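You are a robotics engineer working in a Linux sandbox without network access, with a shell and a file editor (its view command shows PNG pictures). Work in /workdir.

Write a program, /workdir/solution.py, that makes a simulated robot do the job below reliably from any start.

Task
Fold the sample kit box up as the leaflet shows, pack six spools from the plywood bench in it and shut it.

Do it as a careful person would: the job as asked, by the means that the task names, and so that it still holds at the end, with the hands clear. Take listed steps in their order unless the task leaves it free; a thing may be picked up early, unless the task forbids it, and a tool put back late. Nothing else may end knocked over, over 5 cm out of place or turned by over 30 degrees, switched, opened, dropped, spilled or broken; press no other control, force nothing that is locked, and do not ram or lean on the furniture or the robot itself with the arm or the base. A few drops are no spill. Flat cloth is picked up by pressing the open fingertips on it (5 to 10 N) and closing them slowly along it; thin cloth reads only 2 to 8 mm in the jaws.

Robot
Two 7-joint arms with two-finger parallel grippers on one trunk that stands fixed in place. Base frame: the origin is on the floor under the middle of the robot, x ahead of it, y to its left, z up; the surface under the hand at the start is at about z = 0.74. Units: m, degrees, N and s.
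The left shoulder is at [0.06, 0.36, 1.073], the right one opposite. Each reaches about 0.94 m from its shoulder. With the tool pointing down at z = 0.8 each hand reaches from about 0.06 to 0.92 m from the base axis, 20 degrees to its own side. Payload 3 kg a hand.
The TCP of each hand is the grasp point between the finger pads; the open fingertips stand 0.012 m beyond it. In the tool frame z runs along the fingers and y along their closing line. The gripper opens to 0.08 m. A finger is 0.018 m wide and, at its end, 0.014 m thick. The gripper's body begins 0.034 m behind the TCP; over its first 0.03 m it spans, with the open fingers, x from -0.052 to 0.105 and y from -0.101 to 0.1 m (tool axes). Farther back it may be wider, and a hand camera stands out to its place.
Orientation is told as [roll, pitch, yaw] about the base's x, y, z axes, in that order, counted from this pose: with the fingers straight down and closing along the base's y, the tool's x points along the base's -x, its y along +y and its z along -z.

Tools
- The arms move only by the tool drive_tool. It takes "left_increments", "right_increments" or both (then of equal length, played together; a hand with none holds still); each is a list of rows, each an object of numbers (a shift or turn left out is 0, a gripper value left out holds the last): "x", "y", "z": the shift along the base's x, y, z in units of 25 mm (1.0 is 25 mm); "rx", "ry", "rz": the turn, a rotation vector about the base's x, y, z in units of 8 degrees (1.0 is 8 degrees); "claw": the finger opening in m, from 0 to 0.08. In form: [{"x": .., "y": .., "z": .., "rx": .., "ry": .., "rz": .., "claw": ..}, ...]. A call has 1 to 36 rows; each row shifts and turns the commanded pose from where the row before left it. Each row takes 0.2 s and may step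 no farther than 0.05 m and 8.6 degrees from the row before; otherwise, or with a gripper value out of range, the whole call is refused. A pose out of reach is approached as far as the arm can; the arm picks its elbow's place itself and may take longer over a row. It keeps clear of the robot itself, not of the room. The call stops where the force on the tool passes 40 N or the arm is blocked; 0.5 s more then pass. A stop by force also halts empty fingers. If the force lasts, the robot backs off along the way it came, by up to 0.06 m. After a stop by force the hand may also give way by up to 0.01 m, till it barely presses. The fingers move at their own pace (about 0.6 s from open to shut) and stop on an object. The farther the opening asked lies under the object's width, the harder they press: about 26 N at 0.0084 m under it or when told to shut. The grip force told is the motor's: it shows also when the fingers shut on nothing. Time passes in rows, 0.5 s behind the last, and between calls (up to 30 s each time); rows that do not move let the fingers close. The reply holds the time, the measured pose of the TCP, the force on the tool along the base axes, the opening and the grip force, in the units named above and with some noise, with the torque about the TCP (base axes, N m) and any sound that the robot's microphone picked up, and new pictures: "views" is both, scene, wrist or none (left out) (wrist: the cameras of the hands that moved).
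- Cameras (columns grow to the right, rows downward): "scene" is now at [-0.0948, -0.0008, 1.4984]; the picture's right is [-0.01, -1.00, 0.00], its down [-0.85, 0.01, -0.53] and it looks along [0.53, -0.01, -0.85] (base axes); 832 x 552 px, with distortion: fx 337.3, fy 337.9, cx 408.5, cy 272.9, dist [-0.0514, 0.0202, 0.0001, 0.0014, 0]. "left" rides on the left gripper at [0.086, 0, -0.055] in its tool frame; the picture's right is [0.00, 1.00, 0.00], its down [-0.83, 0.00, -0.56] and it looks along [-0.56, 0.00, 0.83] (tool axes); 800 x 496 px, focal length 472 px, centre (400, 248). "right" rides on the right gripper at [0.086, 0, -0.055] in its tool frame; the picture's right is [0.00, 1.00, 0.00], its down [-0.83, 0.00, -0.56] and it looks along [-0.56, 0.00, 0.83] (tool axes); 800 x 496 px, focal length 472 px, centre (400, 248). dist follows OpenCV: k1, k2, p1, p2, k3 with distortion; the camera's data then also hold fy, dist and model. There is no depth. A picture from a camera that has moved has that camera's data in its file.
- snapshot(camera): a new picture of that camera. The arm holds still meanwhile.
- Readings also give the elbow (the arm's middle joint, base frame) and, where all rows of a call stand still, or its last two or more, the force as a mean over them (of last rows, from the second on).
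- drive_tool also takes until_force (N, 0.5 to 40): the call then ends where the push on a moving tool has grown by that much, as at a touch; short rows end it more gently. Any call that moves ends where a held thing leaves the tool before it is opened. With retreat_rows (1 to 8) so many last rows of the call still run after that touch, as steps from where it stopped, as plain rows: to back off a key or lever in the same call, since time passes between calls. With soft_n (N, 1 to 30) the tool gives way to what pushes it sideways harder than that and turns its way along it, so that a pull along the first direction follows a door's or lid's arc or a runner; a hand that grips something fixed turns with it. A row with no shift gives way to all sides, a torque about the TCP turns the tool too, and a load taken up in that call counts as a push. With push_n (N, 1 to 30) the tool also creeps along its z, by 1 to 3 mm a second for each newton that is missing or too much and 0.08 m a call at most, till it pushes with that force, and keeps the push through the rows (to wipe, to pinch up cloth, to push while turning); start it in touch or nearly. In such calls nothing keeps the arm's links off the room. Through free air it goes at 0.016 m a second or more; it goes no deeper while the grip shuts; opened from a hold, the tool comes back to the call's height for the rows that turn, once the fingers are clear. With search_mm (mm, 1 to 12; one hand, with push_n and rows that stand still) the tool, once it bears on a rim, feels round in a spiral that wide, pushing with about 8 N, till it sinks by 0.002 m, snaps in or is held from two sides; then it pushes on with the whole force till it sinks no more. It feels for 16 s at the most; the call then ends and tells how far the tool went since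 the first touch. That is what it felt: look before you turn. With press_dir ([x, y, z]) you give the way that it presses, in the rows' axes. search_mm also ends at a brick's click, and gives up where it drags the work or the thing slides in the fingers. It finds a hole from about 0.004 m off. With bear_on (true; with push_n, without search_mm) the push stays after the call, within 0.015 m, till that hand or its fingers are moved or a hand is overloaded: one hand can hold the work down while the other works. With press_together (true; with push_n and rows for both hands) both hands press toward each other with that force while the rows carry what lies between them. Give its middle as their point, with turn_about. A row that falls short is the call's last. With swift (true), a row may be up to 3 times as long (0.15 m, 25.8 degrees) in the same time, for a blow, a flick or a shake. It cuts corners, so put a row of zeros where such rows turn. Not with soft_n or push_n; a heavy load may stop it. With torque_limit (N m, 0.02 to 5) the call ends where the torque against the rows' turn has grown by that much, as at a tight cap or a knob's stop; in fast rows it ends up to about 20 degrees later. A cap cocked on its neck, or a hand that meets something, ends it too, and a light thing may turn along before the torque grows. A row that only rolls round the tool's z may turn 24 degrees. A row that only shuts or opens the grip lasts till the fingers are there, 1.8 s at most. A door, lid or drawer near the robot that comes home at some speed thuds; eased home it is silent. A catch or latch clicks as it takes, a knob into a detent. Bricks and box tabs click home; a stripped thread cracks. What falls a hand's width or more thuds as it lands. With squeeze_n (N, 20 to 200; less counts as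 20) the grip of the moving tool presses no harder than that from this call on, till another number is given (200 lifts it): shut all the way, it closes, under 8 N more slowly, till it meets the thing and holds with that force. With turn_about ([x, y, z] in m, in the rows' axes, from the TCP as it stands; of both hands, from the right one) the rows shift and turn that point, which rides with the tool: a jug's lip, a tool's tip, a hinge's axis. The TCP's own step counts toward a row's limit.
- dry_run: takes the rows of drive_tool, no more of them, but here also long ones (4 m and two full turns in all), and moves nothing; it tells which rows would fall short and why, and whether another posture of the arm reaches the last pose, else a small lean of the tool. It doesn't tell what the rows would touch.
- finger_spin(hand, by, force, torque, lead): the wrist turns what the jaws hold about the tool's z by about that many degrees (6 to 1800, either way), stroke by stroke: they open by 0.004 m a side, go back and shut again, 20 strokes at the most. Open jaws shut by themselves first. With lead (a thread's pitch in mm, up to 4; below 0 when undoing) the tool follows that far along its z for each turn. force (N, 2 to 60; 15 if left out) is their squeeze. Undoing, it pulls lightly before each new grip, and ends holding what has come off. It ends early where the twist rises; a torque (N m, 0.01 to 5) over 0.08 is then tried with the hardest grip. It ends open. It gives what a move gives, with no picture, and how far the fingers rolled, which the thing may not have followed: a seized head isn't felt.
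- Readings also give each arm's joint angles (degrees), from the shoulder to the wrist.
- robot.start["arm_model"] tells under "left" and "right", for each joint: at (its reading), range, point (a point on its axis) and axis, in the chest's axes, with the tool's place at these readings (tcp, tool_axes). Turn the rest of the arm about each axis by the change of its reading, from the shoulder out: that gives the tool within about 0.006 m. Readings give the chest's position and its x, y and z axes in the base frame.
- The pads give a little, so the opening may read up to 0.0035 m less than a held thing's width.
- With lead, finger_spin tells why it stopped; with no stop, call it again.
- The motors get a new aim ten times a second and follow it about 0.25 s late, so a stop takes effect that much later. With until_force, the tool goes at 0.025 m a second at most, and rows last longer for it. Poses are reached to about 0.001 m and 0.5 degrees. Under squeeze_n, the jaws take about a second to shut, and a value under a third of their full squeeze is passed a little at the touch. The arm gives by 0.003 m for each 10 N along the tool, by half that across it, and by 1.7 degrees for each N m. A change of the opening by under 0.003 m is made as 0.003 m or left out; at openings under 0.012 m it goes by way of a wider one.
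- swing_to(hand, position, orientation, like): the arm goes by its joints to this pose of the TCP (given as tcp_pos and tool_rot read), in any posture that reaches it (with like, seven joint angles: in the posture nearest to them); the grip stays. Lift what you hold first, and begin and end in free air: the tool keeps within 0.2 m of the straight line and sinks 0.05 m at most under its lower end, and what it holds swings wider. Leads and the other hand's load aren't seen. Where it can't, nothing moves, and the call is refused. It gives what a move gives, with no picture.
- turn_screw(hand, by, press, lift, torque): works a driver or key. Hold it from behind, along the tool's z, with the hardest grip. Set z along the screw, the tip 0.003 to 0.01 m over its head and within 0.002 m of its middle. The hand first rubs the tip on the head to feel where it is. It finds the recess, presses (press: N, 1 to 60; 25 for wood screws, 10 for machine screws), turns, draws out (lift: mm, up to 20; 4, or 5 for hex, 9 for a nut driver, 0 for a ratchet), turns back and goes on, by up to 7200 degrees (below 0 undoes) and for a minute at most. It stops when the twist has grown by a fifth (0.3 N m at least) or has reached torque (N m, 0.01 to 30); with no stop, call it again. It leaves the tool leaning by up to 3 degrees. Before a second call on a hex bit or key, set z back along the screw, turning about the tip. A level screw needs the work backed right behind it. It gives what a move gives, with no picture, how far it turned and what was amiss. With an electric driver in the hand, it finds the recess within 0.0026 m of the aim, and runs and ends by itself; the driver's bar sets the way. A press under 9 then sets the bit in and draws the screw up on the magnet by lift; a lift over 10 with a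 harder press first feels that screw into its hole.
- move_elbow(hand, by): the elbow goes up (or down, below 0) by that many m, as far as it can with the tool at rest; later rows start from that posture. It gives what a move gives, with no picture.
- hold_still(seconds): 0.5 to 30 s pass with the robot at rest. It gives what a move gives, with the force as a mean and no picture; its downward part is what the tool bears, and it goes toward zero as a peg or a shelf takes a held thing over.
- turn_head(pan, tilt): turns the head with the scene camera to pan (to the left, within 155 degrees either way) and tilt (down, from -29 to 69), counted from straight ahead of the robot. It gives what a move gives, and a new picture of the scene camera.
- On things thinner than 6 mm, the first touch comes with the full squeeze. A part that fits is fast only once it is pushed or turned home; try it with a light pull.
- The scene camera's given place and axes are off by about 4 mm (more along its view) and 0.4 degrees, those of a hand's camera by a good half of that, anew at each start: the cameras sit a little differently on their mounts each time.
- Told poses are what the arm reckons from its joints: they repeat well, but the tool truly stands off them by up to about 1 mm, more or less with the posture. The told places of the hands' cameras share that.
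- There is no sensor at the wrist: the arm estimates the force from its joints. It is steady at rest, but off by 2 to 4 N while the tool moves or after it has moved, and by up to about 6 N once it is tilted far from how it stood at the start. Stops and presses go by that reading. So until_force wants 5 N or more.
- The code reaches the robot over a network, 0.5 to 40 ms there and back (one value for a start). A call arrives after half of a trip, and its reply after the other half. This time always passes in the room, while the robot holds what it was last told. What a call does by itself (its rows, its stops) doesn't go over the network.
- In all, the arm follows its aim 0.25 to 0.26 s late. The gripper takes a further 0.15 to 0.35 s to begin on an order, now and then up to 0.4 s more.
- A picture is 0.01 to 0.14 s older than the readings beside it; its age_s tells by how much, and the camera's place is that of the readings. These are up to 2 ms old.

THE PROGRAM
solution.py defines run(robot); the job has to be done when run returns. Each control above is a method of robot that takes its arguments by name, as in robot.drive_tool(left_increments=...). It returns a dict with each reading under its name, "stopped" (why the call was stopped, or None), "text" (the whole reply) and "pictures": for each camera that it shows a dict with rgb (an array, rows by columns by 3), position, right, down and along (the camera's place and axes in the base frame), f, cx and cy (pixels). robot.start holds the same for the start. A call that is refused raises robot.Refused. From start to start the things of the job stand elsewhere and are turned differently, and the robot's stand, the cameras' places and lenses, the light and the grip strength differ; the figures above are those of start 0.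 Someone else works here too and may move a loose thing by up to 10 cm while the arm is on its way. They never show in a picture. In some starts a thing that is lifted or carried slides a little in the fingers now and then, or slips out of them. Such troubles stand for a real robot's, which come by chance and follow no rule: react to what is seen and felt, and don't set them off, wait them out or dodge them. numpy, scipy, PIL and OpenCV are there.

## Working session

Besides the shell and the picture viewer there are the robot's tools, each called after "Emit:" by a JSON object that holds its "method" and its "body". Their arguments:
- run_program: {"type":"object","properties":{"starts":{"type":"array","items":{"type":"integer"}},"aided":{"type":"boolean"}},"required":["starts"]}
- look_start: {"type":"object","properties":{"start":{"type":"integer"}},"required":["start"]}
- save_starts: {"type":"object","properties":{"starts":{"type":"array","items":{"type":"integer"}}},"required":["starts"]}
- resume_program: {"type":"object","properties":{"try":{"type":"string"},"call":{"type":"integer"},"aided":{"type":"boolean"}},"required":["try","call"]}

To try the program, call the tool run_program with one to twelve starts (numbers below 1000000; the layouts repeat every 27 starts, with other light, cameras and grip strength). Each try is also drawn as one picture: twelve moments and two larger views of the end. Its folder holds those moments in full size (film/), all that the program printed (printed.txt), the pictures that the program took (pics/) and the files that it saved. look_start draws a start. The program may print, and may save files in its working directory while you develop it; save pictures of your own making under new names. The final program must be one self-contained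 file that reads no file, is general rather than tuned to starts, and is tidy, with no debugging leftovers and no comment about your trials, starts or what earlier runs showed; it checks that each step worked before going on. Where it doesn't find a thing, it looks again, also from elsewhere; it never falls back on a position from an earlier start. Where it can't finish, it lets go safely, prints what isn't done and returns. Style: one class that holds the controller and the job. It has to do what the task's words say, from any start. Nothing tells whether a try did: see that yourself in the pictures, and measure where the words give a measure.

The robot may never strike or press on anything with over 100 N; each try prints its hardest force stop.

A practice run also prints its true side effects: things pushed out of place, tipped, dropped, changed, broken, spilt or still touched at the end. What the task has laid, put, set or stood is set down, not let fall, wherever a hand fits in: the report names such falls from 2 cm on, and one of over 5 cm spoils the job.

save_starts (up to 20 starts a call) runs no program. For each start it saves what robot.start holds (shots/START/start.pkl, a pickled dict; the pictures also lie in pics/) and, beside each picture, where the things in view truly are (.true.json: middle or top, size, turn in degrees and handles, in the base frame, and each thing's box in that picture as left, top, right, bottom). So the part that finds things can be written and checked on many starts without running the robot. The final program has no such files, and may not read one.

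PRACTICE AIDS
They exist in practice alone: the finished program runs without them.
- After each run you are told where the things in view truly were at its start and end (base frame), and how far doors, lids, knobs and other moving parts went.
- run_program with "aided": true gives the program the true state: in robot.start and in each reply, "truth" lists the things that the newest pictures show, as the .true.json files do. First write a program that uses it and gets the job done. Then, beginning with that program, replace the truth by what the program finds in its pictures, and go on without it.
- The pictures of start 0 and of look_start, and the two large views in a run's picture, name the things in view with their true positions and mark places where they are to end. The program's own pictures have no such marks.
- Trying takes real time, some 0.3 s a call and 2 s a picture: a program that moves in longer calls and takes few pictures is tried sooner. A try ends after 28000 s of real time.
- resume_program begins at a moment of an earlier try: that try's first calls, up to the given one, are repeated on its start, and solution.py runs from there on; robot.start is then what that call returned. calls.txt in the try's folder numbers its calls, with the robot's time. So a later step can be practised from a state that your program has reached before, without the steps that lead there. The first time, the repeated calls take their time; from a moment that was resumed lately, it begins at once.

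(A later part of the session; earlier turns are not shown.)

Emit:
{"method": "resume_program", "body": {"try": "036_start0", "call": 150, "aided": true}}

```text
start 0: the program ran to its end; ended at 402 s after 24 calls; force stops 0; side effects: kit box lid is still touched; picture: runs/037_start0/film.png
truly, at the start (base frame, m): sample kit box middle [0.395, -0.022, 0.741], turned -84.0 degrees; spool middle [0.489, 0.175, 0.752], turned -54.0 degrees; sample kit box inside top [0.397, -0.022, 0.743], turned -84.0 degrees; spool middle [0.514, -0.206, 0.752], turned 40.0 degrees; spool middle [0.347, -0.218, 0.752], turned -11.0 degrees; spool middle [0.319, 0.225, 0.752], turned -96.0 degrees; spool middle [0.241, 0.185, 0.752], turned -72.0 degrees; spool middle [0.353, -0.297, 0.752], turned 38.0 degrees; sample kit box left lid wing middle [0.568, 0.102, 0.741], turned to 0.0 degrees (shut 90.0, open 0.0); sample kit box left back ear middle [0.476, 0.102, 0.741], turned to 0.0 degrees (shut 90.0, open 0.0); sample kit box right lid wing middle [0.589, -0.109, 0.741], turned to 0.0 degrees (shut 90.0, open 0.0); sample kit box right back ear middle [0.499, -0.128, 0.741], turned to 0.0 degrees (shut 90.0, open 0.0); sample kit box left side middle [0.383, 0.093, 0.741], turned to 0.0 degrees (shut 90.0, open 0.0); sample kit box lid middle [0.576, -0.004, 0.741], turned to 0.0 degrees (shut 90.0, open 0.0); sample kit box back wall middle [0.488, -0.013, 0.741], turned to -0.0 degrees (shut 90.0, open 0.0); sample kit box right side middle [0.407, -0.137, 0.741], turned to 0.0 degrees (shut 90.0, open 0.0)
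truly, at the end (base frame, m): sample kit box middle [0.382, -0.021, 0.741], turned -77.0 degrees; spool middle [0.514, -0.206, 0.752], turned 40.0 degrees; spool middle [0.347, -0.218, 0.752], turned -11.0 degrees; spool middle [0.319, 0.225, 0.752], turned -96.0 degrees; spool middle [0.241, 0.185, 0.752], turned -72.0 degrees; spool middle [0.353, -0.297, 0.752], turned 38.0 degrees; sample kit box lid flap middle [0.343, -0.03, 0.842], turned to 98.2 degrees (shut 90.0, open 0.0); sample kit box lid middle [0.404, -0.016, 0.821], turned to 65.0 degrees (shut 90.0, open 0.0); sample kit box left lid wing middle [0.373, 0.069, 0.809], turned to 88.0 degrees (shut 90.0, open 0.0); sample kit box wall top middle [0.315, -0.036, 0.785], turned to 89.7 degrees (shut 90.0, open 0.0); sample kit box inner wall middle [0.319, -0.036, 0.763], turned to 89.4 degrees (shut 90.0, open 0.0); sample kit box front wall middle [0.312, -0.037, 0.763], turned to 89.3 degrees (shut 90.0, open 0.0); sample kit box left side middle [0.361, 0.071, 0.763], turned to 90.4 degrees (shut 90.0, open 0.0); sample kit box right lid wing middle [0.414, -0.106, 0.809], turned to 86.9 degrees (shut 90.0, open 0.0); sample kit box right front ear middle [0.331, -0.102, 0.763], turned to 89.5 degrees (shut 90.0, open 0.0); sample kit box left back ear middle [0.433, 0.062, 0.763], turned to 89.0 degrees (shut 90.0, open 0.0)
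truly, parts that move: sample kit box left lid wing turns from 90 (shut) to 0 (open) degrees: 0 at the start, 0 to 149.3 on the way, 88 at the end; sample kit box left back ear turns from 90 (shut) to 0 (open) degrees: 0 at the start, 0 to 90.1 on the way, 89 at the end; sample kit box right lid wing turns from 90 (shut) to 0 (open) degrees: 0 at the start, 0 to 87.5 on the way, 86.9 at the end; sample kit box right back ear turns from 90 (shut) to 0 (open) degrees: 0 at the start, 0 to 90.1 on the way, 90.1 at the end; sample kit box left side turns from 90 (shut) to 0 (open) degrees: 0 at the start, 0 to 90.5 on the way, 90.4 at the end; sample kit box lid turns from 90 (shut) to 0 (open) degrees: 0 at the start, 0 to 92.6 on the way, 65 at the end; sample kit box back wall turns from 90 (shut) to 0 (open) degrees: -0 at the start, -0 to 90.6 on the way, 81.5 at the end; sample kit box right side turns from 90 (shut) to 0 (open) degrees: 0 at the start, 0 to 89.2 on the way, 89.2 at the end
t382.1 r tip[ -59.8 -190.1  129.6] F[-1.   0.8  1.2] o0.0 185 l7/cam
    BOX [0.385, -0.022, 0.741] -78.0 t0, BW=90.6, FLAP=98.2, FW=89.3, IN=89.4, LID=91.2, TOP=89.7, lbe=90.0, llw=87.6, ls=90.4, rlw=87.4
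t383.4 l tip[-39.3  30.1  42. ] F[ 2.7 -0.7  4.4] o0.0 186 l7/cam
    BOX [0.385, -0.022, 0.741] -78.0 t0, BW=90.6, FLAP=98.2, FW=89.3, IN=89.4, LID=92.5, TOP=89.7, lbe=90.0, llw=87.6, ls=90.4
t384.6 l tip[-39.3  30.1  41.6] F[2.6 0.4 8.9] o0.0 186 l7/cam
    BOX [0.385, -0.022, 0.741] -78.0 t0, BW=90.5, FLAP=98.2, FW=89.3, IN=89.4, LID=92.5, TOP=89.7, lbe=90.0, llw=87.6, ls=90.4
t385.7 l tip[-39.5  29.9  41.3] F[ 2.   1.5 14.7] o0.0 185 l7/cam
    BOX [0.385, -0.022, 0.741] -78.0 t0, FLAP=98.3, FW=89.3, IN=89.4, LID=92.5, TOP=89.7, lbe=90.0, llw=87.6, ls=90.4, rfe=89.5
t387.0 l tip[-39.5  29.8  41.2] F[ 0.9  0.7 23.7] o0.0 186 l7/cam
    BOX [0.385, -0.022, 0.741] -78.0 t0, BW=90.6, FLAP=98.6, FW=89.3, IN=89.4, LID=92.5, TOP=89.7, lbe=90.0, llw=87.6, ls=90.4
t393.7 l tip[-39.2  30.7  45. ] F[1.9 1.1 0.4] o0.0 187 l7/cam
    BOX [0.385, -0.021, 0.741] -78.0 t0, BW=89.6, FLAP=98.3, FW=89.3, IN=89.4, LID=91.7, TOP=89.7, lbe=89.5, llw=87.6, ls=90.4, rlw=87.4
t394.4 l tip[-39.3  30.3  49.6] F[ 0.1  1.  -0.6] o0.0 186 l7/cam
    BOX [0.384, -0.021, 0.741] -78.0 t0, BW=88.6, FLAP=98.2, FW=89.3, IN=89.4, LID=90.2, TOP=89.7, lbe=89.5, llw=87.6, ls=90.4, rlw=87.4
t395.4 l tip[-38.7  30.8  57.4] F[0.9 1.5 2.2] o0.0 186 l7/cam
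    BOX [0.384, -0.021, 0.741] -78.0 t0, BW=87.0, FLAP=98.2, FW=89.3, IN=89.4, LID=88.0, TOP=89.7, lbe=89.4, llw=87.7, ls=90.4, rlw=87.3
t396.5 l tip[-39.1  30.7  69.3] F[ 0.5  1.3 -0.5] o0.0 184 l7/cam
    BOX [0.383, -0.021, 0.741] -77.0 t0, BW=86.0, FLAP=98.2, FW=89.3, IN=89.4, LID=83.4, TOP=89.7, lbe=89.3, llw=87.8, ls=90.4, rlw=87.3
t397.8 l tip[-39.4  30.8  89.2] F[ 1.2 -0.   0.4] o0.0 183 l7/cam
    BOX [0.383, -0.021, 0.741] -77.0 t0, BW=85.3, FLAP=98.2, FW=89.3, IN=89.4, LID=78.8, TOP=89.7, lbe=89.3, llw=88.0, ls=90.4, rlw=87.2
t399.6 l tip[-39.   30.6 120. ] F[2.3 1.7 0.3] o0.0 182 l7/cam
    BOX [0.382, -0.021, 0.741] -77.0 t0, BW=82.6, FLAP=98.2, FW=89.3, IN=89.4, LID=66.9, TOP=89.7, lbe=89.1, llw=88.0, ls=90.4, rlw=87.0
    BOX [0.382, -0.021, 0.741] -77.0 t0, BW=81.5, FLAP=98.2, FW=89.3, IN=89.4, LID=65.0, TOP=89.7, lbe=89.0, llw=88.0, ls=90.4, rlw=86.9
```

```bash
cd /workdir; ls
```

```text
arm.py
dev.py
e.py
f.sh
flow.py
k1.py
k2.py
k3.py
k4.py
k5.py
kin.py
lib.py
lid.py
mk.sh
mont.py
old_front.py
old_lid.py
old_lid2.py
pics
runs
shots
sim.py
solution.py
start0
steps.py
t1.py
t2.py
t3.py
t4.py
tab.py
tmp
```

```bash
cd /workdir; cat dev.py steps.py lid.py flow.py e.py mk.sh
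```

```text
import numpy as np, os, sys, json
from scipy.spatial.transform import Rotation as Rot
np.set_printoptions(suppress=True,linewidth=200)
R0=np.diag([-1.,1,-1])
def rpy(r,p,y): return Rot.from_euler('xyz',[r,p,y],degrees=True).as_matrix()@R0
def rot(ax,a): return Rot.from_rotvec(np.radians(a)*np.array(ax,float)).as_matrix()
X,Y,Z=np.eye(3)
def AB(n): return n if ' ' not in n and n!='lid' else {'lid':'LID','lid flap':'FLAP','wall top':'TOP','inner wall':'IN','front wall':'FW','back wall':'BW'}.get(n,''.join(w[0] for w in n.split()))
class Abort(Exception): pass
class Log:
    "records every call and its readings"
    def __init__(s,r): s._r=r; s.start=r.start; s.Refused=r.Refused; s.L=[('start',{},s.keep(r.start))]
    def keep(s,d): return {k:v for k,v in d.items() if k!='pictures'}
    def __getattr__(s,n):
        def f(**k):
            d=getattr(s._r,n)(**k); s.L.append((n,k,s.keep(d))); return d
        return f
    def save(s):
        import pickle; pickle.dump(s.L,open('log.pkl','wb'))
class C:
    def __init__(s,robot,o=(0.395,-0.0222),yaw=5.8):
        s.r=robot; s.last=robot.start; s.rec=[]
        s.cmd={h:s.pose(h) for h in ('left','right')}
        if isinstance(getattr(robot,'cmd',None),dict): s.cmd={h:(p.copy(),R@R0) for h,(p,R) in robot.cmd.items()}
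        s.o=np.array([o[0],o[1],0.74]); s.B=rot(Z,yaw)
    def pose(s,h):
        return np.array(s.last[h+'_tcp_pos']), rpy(*s.last[h+'_tool_rot'])
    def tip(s,h):
        p,R=s.pose(h); return np.round(1000*s.B.T@(p+0.012*R[:,2]-s.o),1)
    def wrist(s,h):
        import pickle
        if not hasattr(s,'am'): s.am=s.r.start.get('arm_model') or pickle.load(open('/workdir/shots/0/start.pkl','rb'))['arm_model']
        m=s.am[h]; q=np.array(s.last[h+'_joint angles'])-m['at']; p=np.array(m['point'][4])
        for i in (3,2,1,0): p=rot(m['axis'][i],q[i])@(p-m['point'][i])+m['point'][i]
        return np.round(1000*s.B.T@(p+s.last['chest position']-s.o)), np.round(1000*s.B.T@(s.last[h+'_elbow']-s.o)), np.round(s.last[h+'_joint angles'])
    def arms(s):
        if 'left_elbow' not in s.last: return
        for h in ('left','right'): print('     ',h,'wrist %s elbow %s q %s'%s.wrist(h))
    def force(s,h): return s.B.T@np.array(s.last[h+'_wrist_force'])
    def ang(s,n):
        for x in s.last.get('truth') or []:
            if 'now' in x and AB(x['name'][15:])==n: return x['now']
    def w(s,uvz,R):
        R=s.B@R
        return s.o+s.B@np.array(uvz)/1000-0.012*R[:,2],R
    def go(s,left=None,right=None,step=0.03,turn=7,hold=0,may_stop=False,tries=2,**k):
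        # each: list of (uvz_mm of the tip, R in box frame, claw)
        P={h:p for h,p in (('left',left),('right',right)) if p}
        rows={h:[] for h in P}; way=[]
        for i in range(max(map(len,P.values()))):
            D={}; st=step; s.rec.append(('go',{h:p[min(i,len(p)-1)][:2] for h,p in P.items()}))
            for h,p in P.items():
                q=p[min(i,len(p)-1)]; t,R=s.w(q[0],q[1]); p0,Ra=s.cmd[h]; st=min(st,q[3]/1000) if len(q)>3 else st
                D[h]=(t-p0,Rot.from_matrix(R@Ra.T).as_rotvec(degrees=True),q[2] if len(q)>2 else None); s.cmd[h]=(t,R)
            n=int(max(max(1,np.ceil(np.linalg.norm(d)/st-1e-6),np.ceil(np.linalg.norm(w)/turn)) for d,w,_ in D.values()))
            for h,(d,w,c) in D.items():
                row=dict(zip(['x','y','z','rx','ry','rz'],map(float,list(d/n/0.025)+list(w/n/8))))
                if c is not None: row['claw']=c/1000
                rows[h]+=[row]*n
            way+=[i]*n
        for h in rows: rows[h]+=[{}]*hold
        way+=[way[-1]]*hold; N=len(way)
        for a in range(0,N,36):
            kk=dict(k)
            if a+36<N: kk.pop('views',None)
            s.last=s.r.drive_tool(**{h+'_increments':r[a:a+36] for h,r in rows.items()},**kk)
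            if s.last['stopped'] or 'out of reach' in s.last['text']:
                print('STOP',s.last['stopped']); old=dict(s.cmd)
                for h in s.cmd: s.cmd[h]=s.pose(h)
                if 'left the tool' in s.last['stopped'] and tries:
                    i=way[a+int(s.last['stopped'].split('row ')[1].split()[0])-1]; s.rep()
                    Q={h:P[h][min(i,len(P[h])-1):] if h in P else [(1000*s.B.T@(old[h][0]+0.012*old[h][1][:,2]-s.o),s.B.T@old[h][1],None,3)] for h in old}
                    return s.go(**Q,step=step,turn=turn,hold=hold,tries=tries-1,**k)
                if not may_stop: s.rep(); s.arms(); s.snap('scene'); raise Abort
                break
        s.rep(P)
        return s.last
    def swing(s,h,t,R,psi):
        p,Rr=s.w(t,R)
        if 'left_joint angles' not in s.last: s.go(**{h:[(t,R)]},turn=8.5); s.rec[-1]+=(psi,); return
        q=solve(Arm(h),p,Rr,psi)
        s.last=s.r.swing_to(hand=h,position=p.tolist(),orientation=Rot.from_matrix(Rr@R0).as_euler('xyz',degrees=True).tolist(),like=q.tolist())
        s.cmd[h]=(p,Rr); s.rep([h]); print('   like',q.round(),'got',s.last[h+'_joint angles'])
    def label(s,n): s.rec.append(('label',n)); print('==',n)
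    def clear(s):
        if 'left_joint angles' not in s.last: return ''
        D=between(*[caps(Arm(h),np.array(s.last[h+'_joint angles'])) for h in ('left','right')]); D[10:,10:]=1
        return '%d %s/%s'%amin(D)
    def rep(s,hs=('left','right')):
        L=s.last
        extra=[l for l in L['text'].split('\n') if not l.startswith(('t:','left_','right_','chest','head','left joints','right joints','stops so far','stopped in'))]
        print('t%.1f'%L['t'],*['%s tip%s F%s o%.1f'%(h[0],s.tip(h),np.round(s.B.T@L[h+'_wrist_force'],1),L[h+'_opening']*1000) for h in hs],*['(%s F%s)'%(h[0],np.round(s.B.T@L[h+'_wrist_force'])) for h in ('left','right') if h not in hs and np.linalg.norm(L[h+'_wrist_force'])>8],*extra,s.clear())
        if L.get('pictures'): s.truth()
    def sync(s):
        T={x['name']:x for x in s.last.get('truth') or []}
        b=T.get('sample kit box')
        if not b: print('no box seen'); return
        a=b['yaw']+90
        if 'pivot' in T.get('sample kit box left side',{}) and 'sample kit box right side' in T:
            P=[(n,np.array(T['sample kit box '+n]['pivot'][:2]),np.array(q)/1000) for n,q in (('left side',(0,94)),('right side',(0,-94)),('front wall',(-71.5,0)),('back wall',(71.5,0))) if 'sample kit box '+n in T]
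            p=np.array([x[1] for x in P]); q=np.array([x[2] for x in P]); p=p-p.mean(0); q=q-q.mean(0)
            a=(a+np.degrees(np.arctan2((q[:,0]*p[:,1]-q[:,1]*p[:,0]).sum(),(p*q).sum())))/2
        s.o=np.array([*b['centre'][:2],0.74]); s.B=rot(Z,a)
    def truth(s):
        T=s.last.get('truth') or []
        if isinstance(T,dict): T=T.get('things',T)
        out=[]
        for x in T:
            if 'now' in x and abs(x['now'])<0.5: continue
            if 'now' in x: out.append('%s=%.1f'%(AB(x['name'][15:]),x['now']))
            elif x['name']=='sample kit box': out.append('BOX %s %s t%s'%(x['centre'],x['yaw'],x['tilt']))
        print('   ',', '.join(sorted(out)))
    def snap(s,c):
        s.last={**s.last,**s.r.snapshot(camera=c)}; s.truth()
    def wait(s,t):
        while t>0: s.last=s.r.hold_still(seconds=min(t,30)); t-=30
def hand(yaw,lean=0,axis=X): return rot(axis,lean)@rpy(0,0,yaw)
def hand(yaw,lean=0,axis=X): return rot(axis,lean)@rpy(0,0,yaw)
OTHER={'left':'right','right':'left'}; SG={'left':1,'right':-1}
def sd(a): return np.sin(np.radians(a))
def cd(a): return np.cos(np.radians(a))
def at(off,p,R):
    "tip centre such that the tool-frame offset (mm from the tip centre) lies at p"
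    return np.array(p,float)-R@np.array(off,float)
def corner(R,d,gap=0):
    "offset of the square finger edge that faces direction d"
    return (0,np.sign(R[:,1]@d)*(14+gap/2),0)
def mv(c,h,path,**k): return c.go(**{h:path},**k)
def thin(h,lean=10): return hand(-90*SG[h],-SG[h]*lean)
def press(h,u,v,depth=9,R=None,claw=50):
    if R is None: R=thin(h,12)
    return [((u,v,65),R,claw),((u,v,9),R,claw,20),((u,v,3),R,claw,1.5),((u,v,4-depth),R,claw,2)]
def rise(c,h,z=70):
    R=c.B.T@c.cmd[h][1]; t=c.tip(h)
    return [((t[0],t[1],t[2]+2),R),((t[0],t[1],z),R)]
def edge(c,h,p,d,R,also={},force=5.5):
    "p: point of the card's edge, d: inward direction. Leaves the finger bearing on it; returns the edge found and the table's height"
    p=np.array([p[0],p[1],0.]); o=p-d*19
    c.go(**{h:[(o+Z*65,R,0),(o+Z*8,R,0,20),(o+Z*2,R,0,1.5),(o-Z*2,R,0,0.8)]},**also)
    z0=c.tip(h)[2]; z=z0-0.5
    mv(c,h,[(o+d+Z*z,R,0)])
    F0=c.force(h)@d; s=-14
    for i in range(7):
        mv(c,h,[(p+d*s+Z*z,R,0,2)])
        F=F0-c.force(h)@d
        if F>force: break
        s+=min((force+2.5-F)/3.3,2)
    else: raise Abort
    return p+d*((c.tip(h)-p)@d+14),z-0.5
def side(c,h,u0=0):
    g=SG[h]; o=OTHER[h]; R=hand(0)
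    e,z0=edge(c,h,(u0,g*137.4),-g*Y,R,{o:press(o,0,-g*50)}); e=abs(e[1]); print('edge',e,z0)
    def P(a,r,Rr,off=1.35,dz=0): return (at(corner(Rr,-g*Y),(u0,g*(e-43.4+r*cd(a)+off*sd(a)),z0+1.35+r*sd(a)-off*cd(a)+dz),Rr),Rr,0)
    mv(c,h,[P(a,39.9,R,0.65) for a in range(3,40,3)],step=0.004,views='wrist')
    if c.ang(h[0]+'s')<25: raise Abort
    mv(c,h,[P(24,45,R),P(12,46,R),P(3,46,R)],step=0.01)
    path=[P(a,42.4,R,dz=-np.interp(a,(12,50,80),(7,5,9))) for a in range(12,81,6)]
    def W(a): return P(a,33,hand(0,-g*np.interp(a,(80,120),(0,18))))
    def now():
        t=c.tip(h)+c.B.T@c.pose(h)[1]@corner(W(150)[1],-g*Y); return np.degrees(np.arctan2(t[2]-z0-1.35,g*t[1]-e+43.4))+2.3
    mv(c,h,path+[W(a) for a in (90,100,110,120,128,133,138,143,148,152,155)],step=0.007); print('angle',now())
    c.wait(4); print('angle',now()); c.wait(6); print('angle',now()); c.snap(h)
    mv(c,h,[W(135),W(120),W(100),((u0,g*135,40),R,0),((u0,g*150,75),R,0)],step=0.02)
def ear(c,h,d,end=148):
    g=SG[h]; r=40 if d>0 else 45; z=26
    def P(a,claw,dv=0,dz=0):
        return (np.array([d*(68.3+r*cd(a)),g*(94+dv-r*sd(a)),z+dz]),hand(-g*(a if d>0 else 180-a)),claw)
    mv(c,h,[P(0,44,16,40),P(0,44,16),P(0,30,10),P(0,14,4),P(0,0,2),P(0,0,1),P(0,0,0)],turn=8.5)
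    mv(c,h,[P(a,0) for a in np.linspace(0,end,19)[1:]],turn=8.5,views='wrist'); c.wait(4)
    mv(c,h,[P(a,0) for a in np.linspace(end,100,8)[1:]]+[P(100,16)]*3+[P(100,16,0,40)],turn=8.5,views='wrist')
def chain(a,b,b2,r,off=1.35):
    p=np.array([-71.5,1.35])
    for L,t in ((43.2,a),(6.5,a+b),(r,a+b+b2)): p=p+L*np.array([-cd(t),sd(t)])
    return p+off*np.array([-sd(t),-cd(t)])
def E(a,b,out=0,low=11): return chain(a,b,b,41.5+out)-[0,low]
def front(c,h):
    g=SG[h]; o=OTHER[h]; R=hand(-90*g); v=g*50; H=hand(0,28,Y); G=40
    c.swing(o,(50,-g*8,110),H,60); c.swing(h,(-145,g*70,110),R,30)
    e,z0=edge(c,h,(-163,v),X,R,{o:[((50,-g*8,z+2),H,30,st) for z,st in ((60,30),(9,20),(3,1.5),(-6,2))]}); du=e[0]+163.2; print('edge',e,z0)
    def Q(p,gap=0): return (np.array([p[0]+du-14-gap/2,v,p[1]+z0]),R,gap)
    mv(c,h,[Q(chain(a,min(a*0.7,12),min(a*0.6,11),np.interp(a,(0,25),(38.3,40)),0.65)) for a in list(np.arange(1,15,1.5))+list(range(16,57,3))],step=0.007,hold=3,views='both')
    if c.ang('FW')<30: raise Abort
    p=chain(55,12,11,40,0.65); R=thin(h,12)
    mv(c,h,[Q(p+[-8,2]),Q(p+[-24,0]),Q(E(19,0,9)+[0,30]),Q(E(19,0,9))],step=0.02,views='both')
    mv(c,h,[Q(E(a,b,-1),min(G,max(0,2*(a-40)))) for a,b in ((19,2),(22,4),(26,7),(32,9),(38,10),(44,10),(50,10),(56,10),(62,10),(68,11))]+[Q(chain(a,b,10,32),G) for a,b in ((74,12),(80,13),(86,14),(90,17))],step=0.007,views='both')
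    mv(c,h,[Q(chain(90,b,14,r),G) for b,r in ((24,32),(32,33),(40,34))],step=0.007,views='both')
    mv(c,h,[Q(chain(90,b,14,r),G) for b,r in ((50,35),(60,36),(68,37),(76,38))],step=0.007,views='both')
    def S(f,r,clear):
        p=chain(90,90,f,r); u0=-72.85-clear
        return (np.array([(p[0]+u0)/2+du,v,p[1]+z0]),R,p[0]-u0)
    mv(c,h,[S(0,27,3),S(10,28,3),S(20,29,2)],step=0.003,views='both')
    mv(c,h,[S(30,30,1),S(40,30,0),S(50,30,0)],step=0.003,views='both')
    mv(c,h,[S(58,30,0),S(66,30,0),S(74,30,0),S(82,30,0)],step=0.002,views='both')
    p=S(90,30,0)[0]
    mv(c,h,[(p,R,0)],hold=5,views='both'); c.wait(2)
    mv(c,h,[(p,R,24)],hold=4); mv(c,h,[(p+[0,0,60],R,24)],views='both')
    mv(c,o,rise(c,o),views='both')
def back(h): return hand(-90*SG[h],-12,Y)
def walls(c,snap):
    side(c,'right')
    c.go(right=[((0,-150,75),thin('right'),50)],left=rise(c,'left')); c.go(left=[((0,160,75),hand(0),0)]); snap()
    side(c,'left'); c.go(right=rise(c,'right')+[((-115,-78,70),back('right'),0)]); snap(); c.go(right=press('right',-115,-78,8,back('right'),0))
    ear(c,'left',1); c.go(left=[((30,120,66),hand(-110),30)]); ear(c,'left',-1)
    c.go(right=rise(c,'right')+[((-60,-160,70),thin('right'),30),((60,-160,70),hand(0),30)],left=[((0,90,70),thin('left'),50)]); snap(); c.go(left=press('left',170,80,7))
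    ear(c,'right',1); ear(c,'right',-1); c.go(left=rise(c,'left'),right=[((-100,-100,75),hand(90),0)]); snap()
def lidp(b,lam,l,w=0):
    "(u,z) of the point l along the lid and w off its inner side"
    t=b+lam
    return np.array([71.5+43.2*cd(b)+l*cd(t)-w*sd(t),1.35+43.2*sd(b)+l*sd(t)+w*cd(t)])
def floor(h,u=0,depth=8): 
    g=SG[h]; R=hand(0,-9,Y)
    return [((u,g*12,z),R,70,st) for z,st in ((70,30),(9,20),(3,1.5),(4-depth,2))]
def fork(h,t=85,yaw=0): return rot(Z,SG[h]*yaw)@hand(90*SG[h],-SG[h]*t)
def behind(h,b,v=110,l0=52):
    u,z=lidp(b,np.interp(b,(30,90),(5,8)),np.interp(b,(40,90),(66,l0)),-1.35)
    return (np.array([u+14,SG[h]*v,z-9*np.interp(b,(70,90),(1,0))]),fork(h,np.interp(b,(40,70),(72,85)),np.interp(b,(40,80),(22,0))),0)
def raise_lid(c,a,tilt=23):
    b=OTHER[a]; g=SG[a]; K=np.array([-72.85,0,0])
    def B(phi,claw,dz=0):
        T=rot(Y,-phi); return (K+T@(np.array([-68.3,-g*10,20+dz])-K),T@thin(b,10),claw)
    p=B(0,30,70); q=behind(a,46,165); c.swing(b,p[0],p[1],60); c.swing(a,q[0]+Z*70,q[1],15)
    c.go(**{b:[B(0,30,45),B(0,30),B(0,16),B(0,0),B(0,0),B(0,0),B(0,0)],a:[q]},views='both')
    mv(c,b,[B(p,0,0.5) for p in np.linspace(0,tilt,7)],views='both')
    mv(c,a,[behind(a,46)],views='both')
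    S=np.linspace(0,1,9)[1:]
    c.go(**{b:[B(tilt*(1-s),0,-3*s**4) for s in S],a:[behind(a,46+4*s) for s in S]},step=0.01,views='both')
    mv(c,a,[behind(a,t) for t in np.linspace(50,94,9)],step=0.012,views='both'); c.wait(3)
    mv(c,a,[behind(a,t) for t in np.linspace(90,38,6)],step=0.02,views='both')
    mv(c,b,[B(0,0),B(0,30),B(0,30),B(0,30),B(0,30,70)],views='both')
def catch(c,h,b0=38):
    p=floor(OTHER[h],-30)[0]; c.swing(OTHER[h],np.add(p[0],(0,0,40)),p[1],20); c.snap('scene'); c.sync()
    p=behind(h,b0,160); path=[behind(h,b0)]
    if c.cmd[h][1][2,2]<-0.6: c.swing(h,p[0]+Z*70,p[1],15); path=[p]+path
    c.go(**{h:path,OTHER[h]:floor(OTHER[h],-30)},views='both')
def wing(c,h,b0=38,end=155,l0=52):
    g=SG[h]
    mv(c,h,[behind(h,b) for b in np.linspace(b0,90,9)],step=0.012,views='both')
    R=fork(h); z=44.5+l0
    def F(s,w,gap): return (np.array([71.5-w+gap/2,g*(89.6-s),z]),R,gap)
    def A(a,r,lean,gap): return F(-r*cd(a)-1.35*sd(a),r*sd(a)-1.35*cd(a)+lean-14,gap)
    mv(c,h,[F(-29,-8,0)]+[A(a,r,lean,gap) for a,r,lean,gap in ((12,29,10,0),(25,29,10,0),(38,30,10,10),(50,31,9,20),(62,32,8,30),(74,33,7,40),(85,34,6,40))],step=0.004,views='both')
    def B(a,r,lean,clear):
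        w=r*sd(a)-1.35*cd(a); return F(-r*cd(a)-1.35*sd(a)+1,w+lean,w+1.35+clear)
    mv(c,h,[B(100,22,5,14),B(110,22,4,10),B(120,23,3,6),B(130,23,2,2)],step=0.003,views='both')
    mv(c,h,[B(140,23,0,0),B(end,23,0,0)],step=0.002,hold=3,views='both'); c.wait(6); c.snap('scene')
    mv(c,h,[F(17,30,60),F(17,35,80),F(17,35,80),F(-45,35,80)],views='both')
def let_go(c,h,claw=30,z=100):
    t=c.tip(h); R=c.B.T@c.cmd[h][1]; mv(c,h,[(t,R,None),(t,R,claw),(t,R,claw),(t,R,claw),((t[0],t[1],z),R,claw)],views='both')
def clamp(c,a,t0=38):
    "the open fork lifts the lid by its flat wing and grips it upright"
    g=SG[a]
    def K(t,gap,v=92):
        u,z=lidp(t,0,108,-1.35); return (np.array([u-gap/2,g*v,z-9*np.interp(t,(70,86),(1,0))]),fork(a),gap)
    if c.cmd[a][1][2,2]<-0.6: p=K(t0,80,165); c.swing(a,p[0]+Z*50,p[1],15)
    mv(c,a,[K(t0,80,160),K(t0,80)],views='both')
    p=(np.array([79,g*85,151.]),fork(a),0)
    mv(c,a,[K(t,80) for t in np.linspace(t0,70,5)]+[K(78,50,88),K(85,20,85),p],step=0.012,hold=4,views='both')
def flap(c,h,end=168):
    v=-SG[h]*64; R=thin(h,12); H=np.array([79,177.])
    def U(p): return np.array([p[0],v,p[1]])
    def d(a): return np.array([cd(a),sd(a)])
    def on(f,r): return H+r*d(90+f)+1.35*d(f)
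    def A(f,r,gap=0,out=0,up=0): return (U(on(f,r)+[14+gap/2+out,up]),R,gap)
    p=A(0,28,0,10,45); c.swing(h,p[0],p[1],30)
    mv(c,h,[A(0,28,0,10)],views='both')
    mv(c,h,[A(f,r,gap) for f,r,gap in ((12,28,0),(25,28,0),(38,29,10),(50,30,20))],step=0.004,views='both')
    mv(c,h,[A(f,r,gap) for f,r,gap in ((62,31,30),(74,33,40),(85,34,40))],step=0.004,views='both')
    def B(f,r,clear):
        p=on(f,r); gap=H[0]+1.35+clear-p[0]; return (U(p+[gap/2,-1]),R,gap)
    mv(c,h,[B(100,22,14),B(110,22,10),B(120,23,6),B(130,23,2)],step=0.003,views='both')
    mv(c,h,[B(140,23,0),B(155,23,0),B(end,23,0)],step=0.002,hold=3,views='both'); c.wait(10); c.snap('scene')
    p=B(end,23,0)[0]
    mv(c,h,[(p+[-15,0,5],R,50),(p+[-25,0,8],R,80),(p+[-25,0,8],R,80),(p+[-25,0,50],R,80)],views='both')
def shut(c,a,t0=43):
    b=OTHER[a]; g=SG[a]; R=thin(a,5); v=g*30
    def A(t,out=0,up=0):
        u,z=lidp(t,0,133,-1.35)-[0,14] if t<=90 else lidp(90,t-90,np.interp(t,(90,180),(119,125)),-1.35)
        return (np.array([u+14+out,v,z+up]),R,0)
    H=fork(b,58)
    def Wl(z,st=30): return ((-73,-g*83,z),H,0,st)
    p=Wl(110); c.swing(b,p[0],p[1],20); p=A(t0,15,70); c.swing(a,(170,g*110,270),R,25); mv(c,a,[(p[0]+[0,0,40],R,0),p])
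    c.go(**{a:[A(t0,15)],b:[Wl(60),Wl(53,2),Wl(45,2)]},views='both')
    mv(c,a,[A(t) for t in list(np.linspace(t0,90,7))+[97,104,111]],step=0.015,views='both')
    mv(c,a,[A(t) for t in (118,125,132)],step=0.012,views='both')
    mv(c,a,[A(t) for t in (139,146,153,158)],step=0.012,views='both')
    mv(c,b,[Wl(55,3),((-90,-g*110,80),H,0),((-60,-g*190,130),H,0)],views='both')
    mv(c,a,[A(t) for t in (164,168,172)],step=0.005,views='both')
    mv(c,a,[A(t) for t in (176,180)]+[A(180,0,-2)],step=0.003,views='both'); c.wait(3)
    mv(c,a,[A(180,0,4),A(180,0,12)],step=0.003,views='both')
def lid_up(c,a):
    b=OTHER[a]; g=SG[a]
    c.label('raise'); raise_lid(c,a); c.label('wing1'); catch(c,a); wing(c,a)
def wing2(c,b):
    a=OTHER[b]; g=SG[b]
    c.label('swap'); c.go(**{b:rise(c,b,100)+[((70,g*200,190),hand(0),0)],a:[((60,-g*190,170),fork(a),70)]},views='both')
    p=floor(a,-30)[0]; c.swing(a,np.add(p[0],(0,0,40)),p[1],20); c.snap('scene'); c.sync(); mv(c,a,floor(a,-30))
    c.label('clamp'); clamp(c,b); mv(c,a,rise(c,a,70)+[((-60,-g*40,150),hand(0),0),((-50,-g*20,260),hand(0),0)],views='both')
    c.label('flap'); flap(c,a)
    wing2b(c,b)
def wing2b(c,b):
    a=OTHER[b]; g=SG[b]; p=floor(a,-30)[0]
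    c.label('wing2'); mv(c,a,[((-60,-g*20,250),thin(a,12),70)]); c.swing(a,np.add(p[0],(-10,0,70)),p[1],20); c.snap('scene'); c.sync(); mv(c,a,floor(a,-30))
    t=c.tip(b); R=fork(b); mv(c,b,[(t,R,80),(t+[40,0,-5],R,80),((165,g*98,100),R,80),((165,g*160,100),R,80),behind(b,38,160),behind(b,38)],views='both')
    c.snap('scene'); c.sync(); wing(c,b)
V='wrist'
def run(robot):
    c=C(robot,(0.39,-0.023),10); R=thin('left',5); c.go(right=[((-60,-190,130),fork('right',58),0)],views='wrist')
    def T():
        c.snap('right')
    try:
        for z in (42,40,38,35):
            mv(c,'left',[((-39.4,30,z),R,0)],step=0.002,hold=2); T()
            if c.force('left')[2]>15: break
        c.wait(5)
        for z in (46,50,58,70,90,120): mv(c,'left',[((-39.4,30,z),R,0)],step=0.005); T()
        c.wait(2); c.snap('scene')
    except Abort: print('abort')
cat arm.py dev.py steps.py lid.py flow.py e.py | sed "s/views=.both./views=V/g" > solution.py
```

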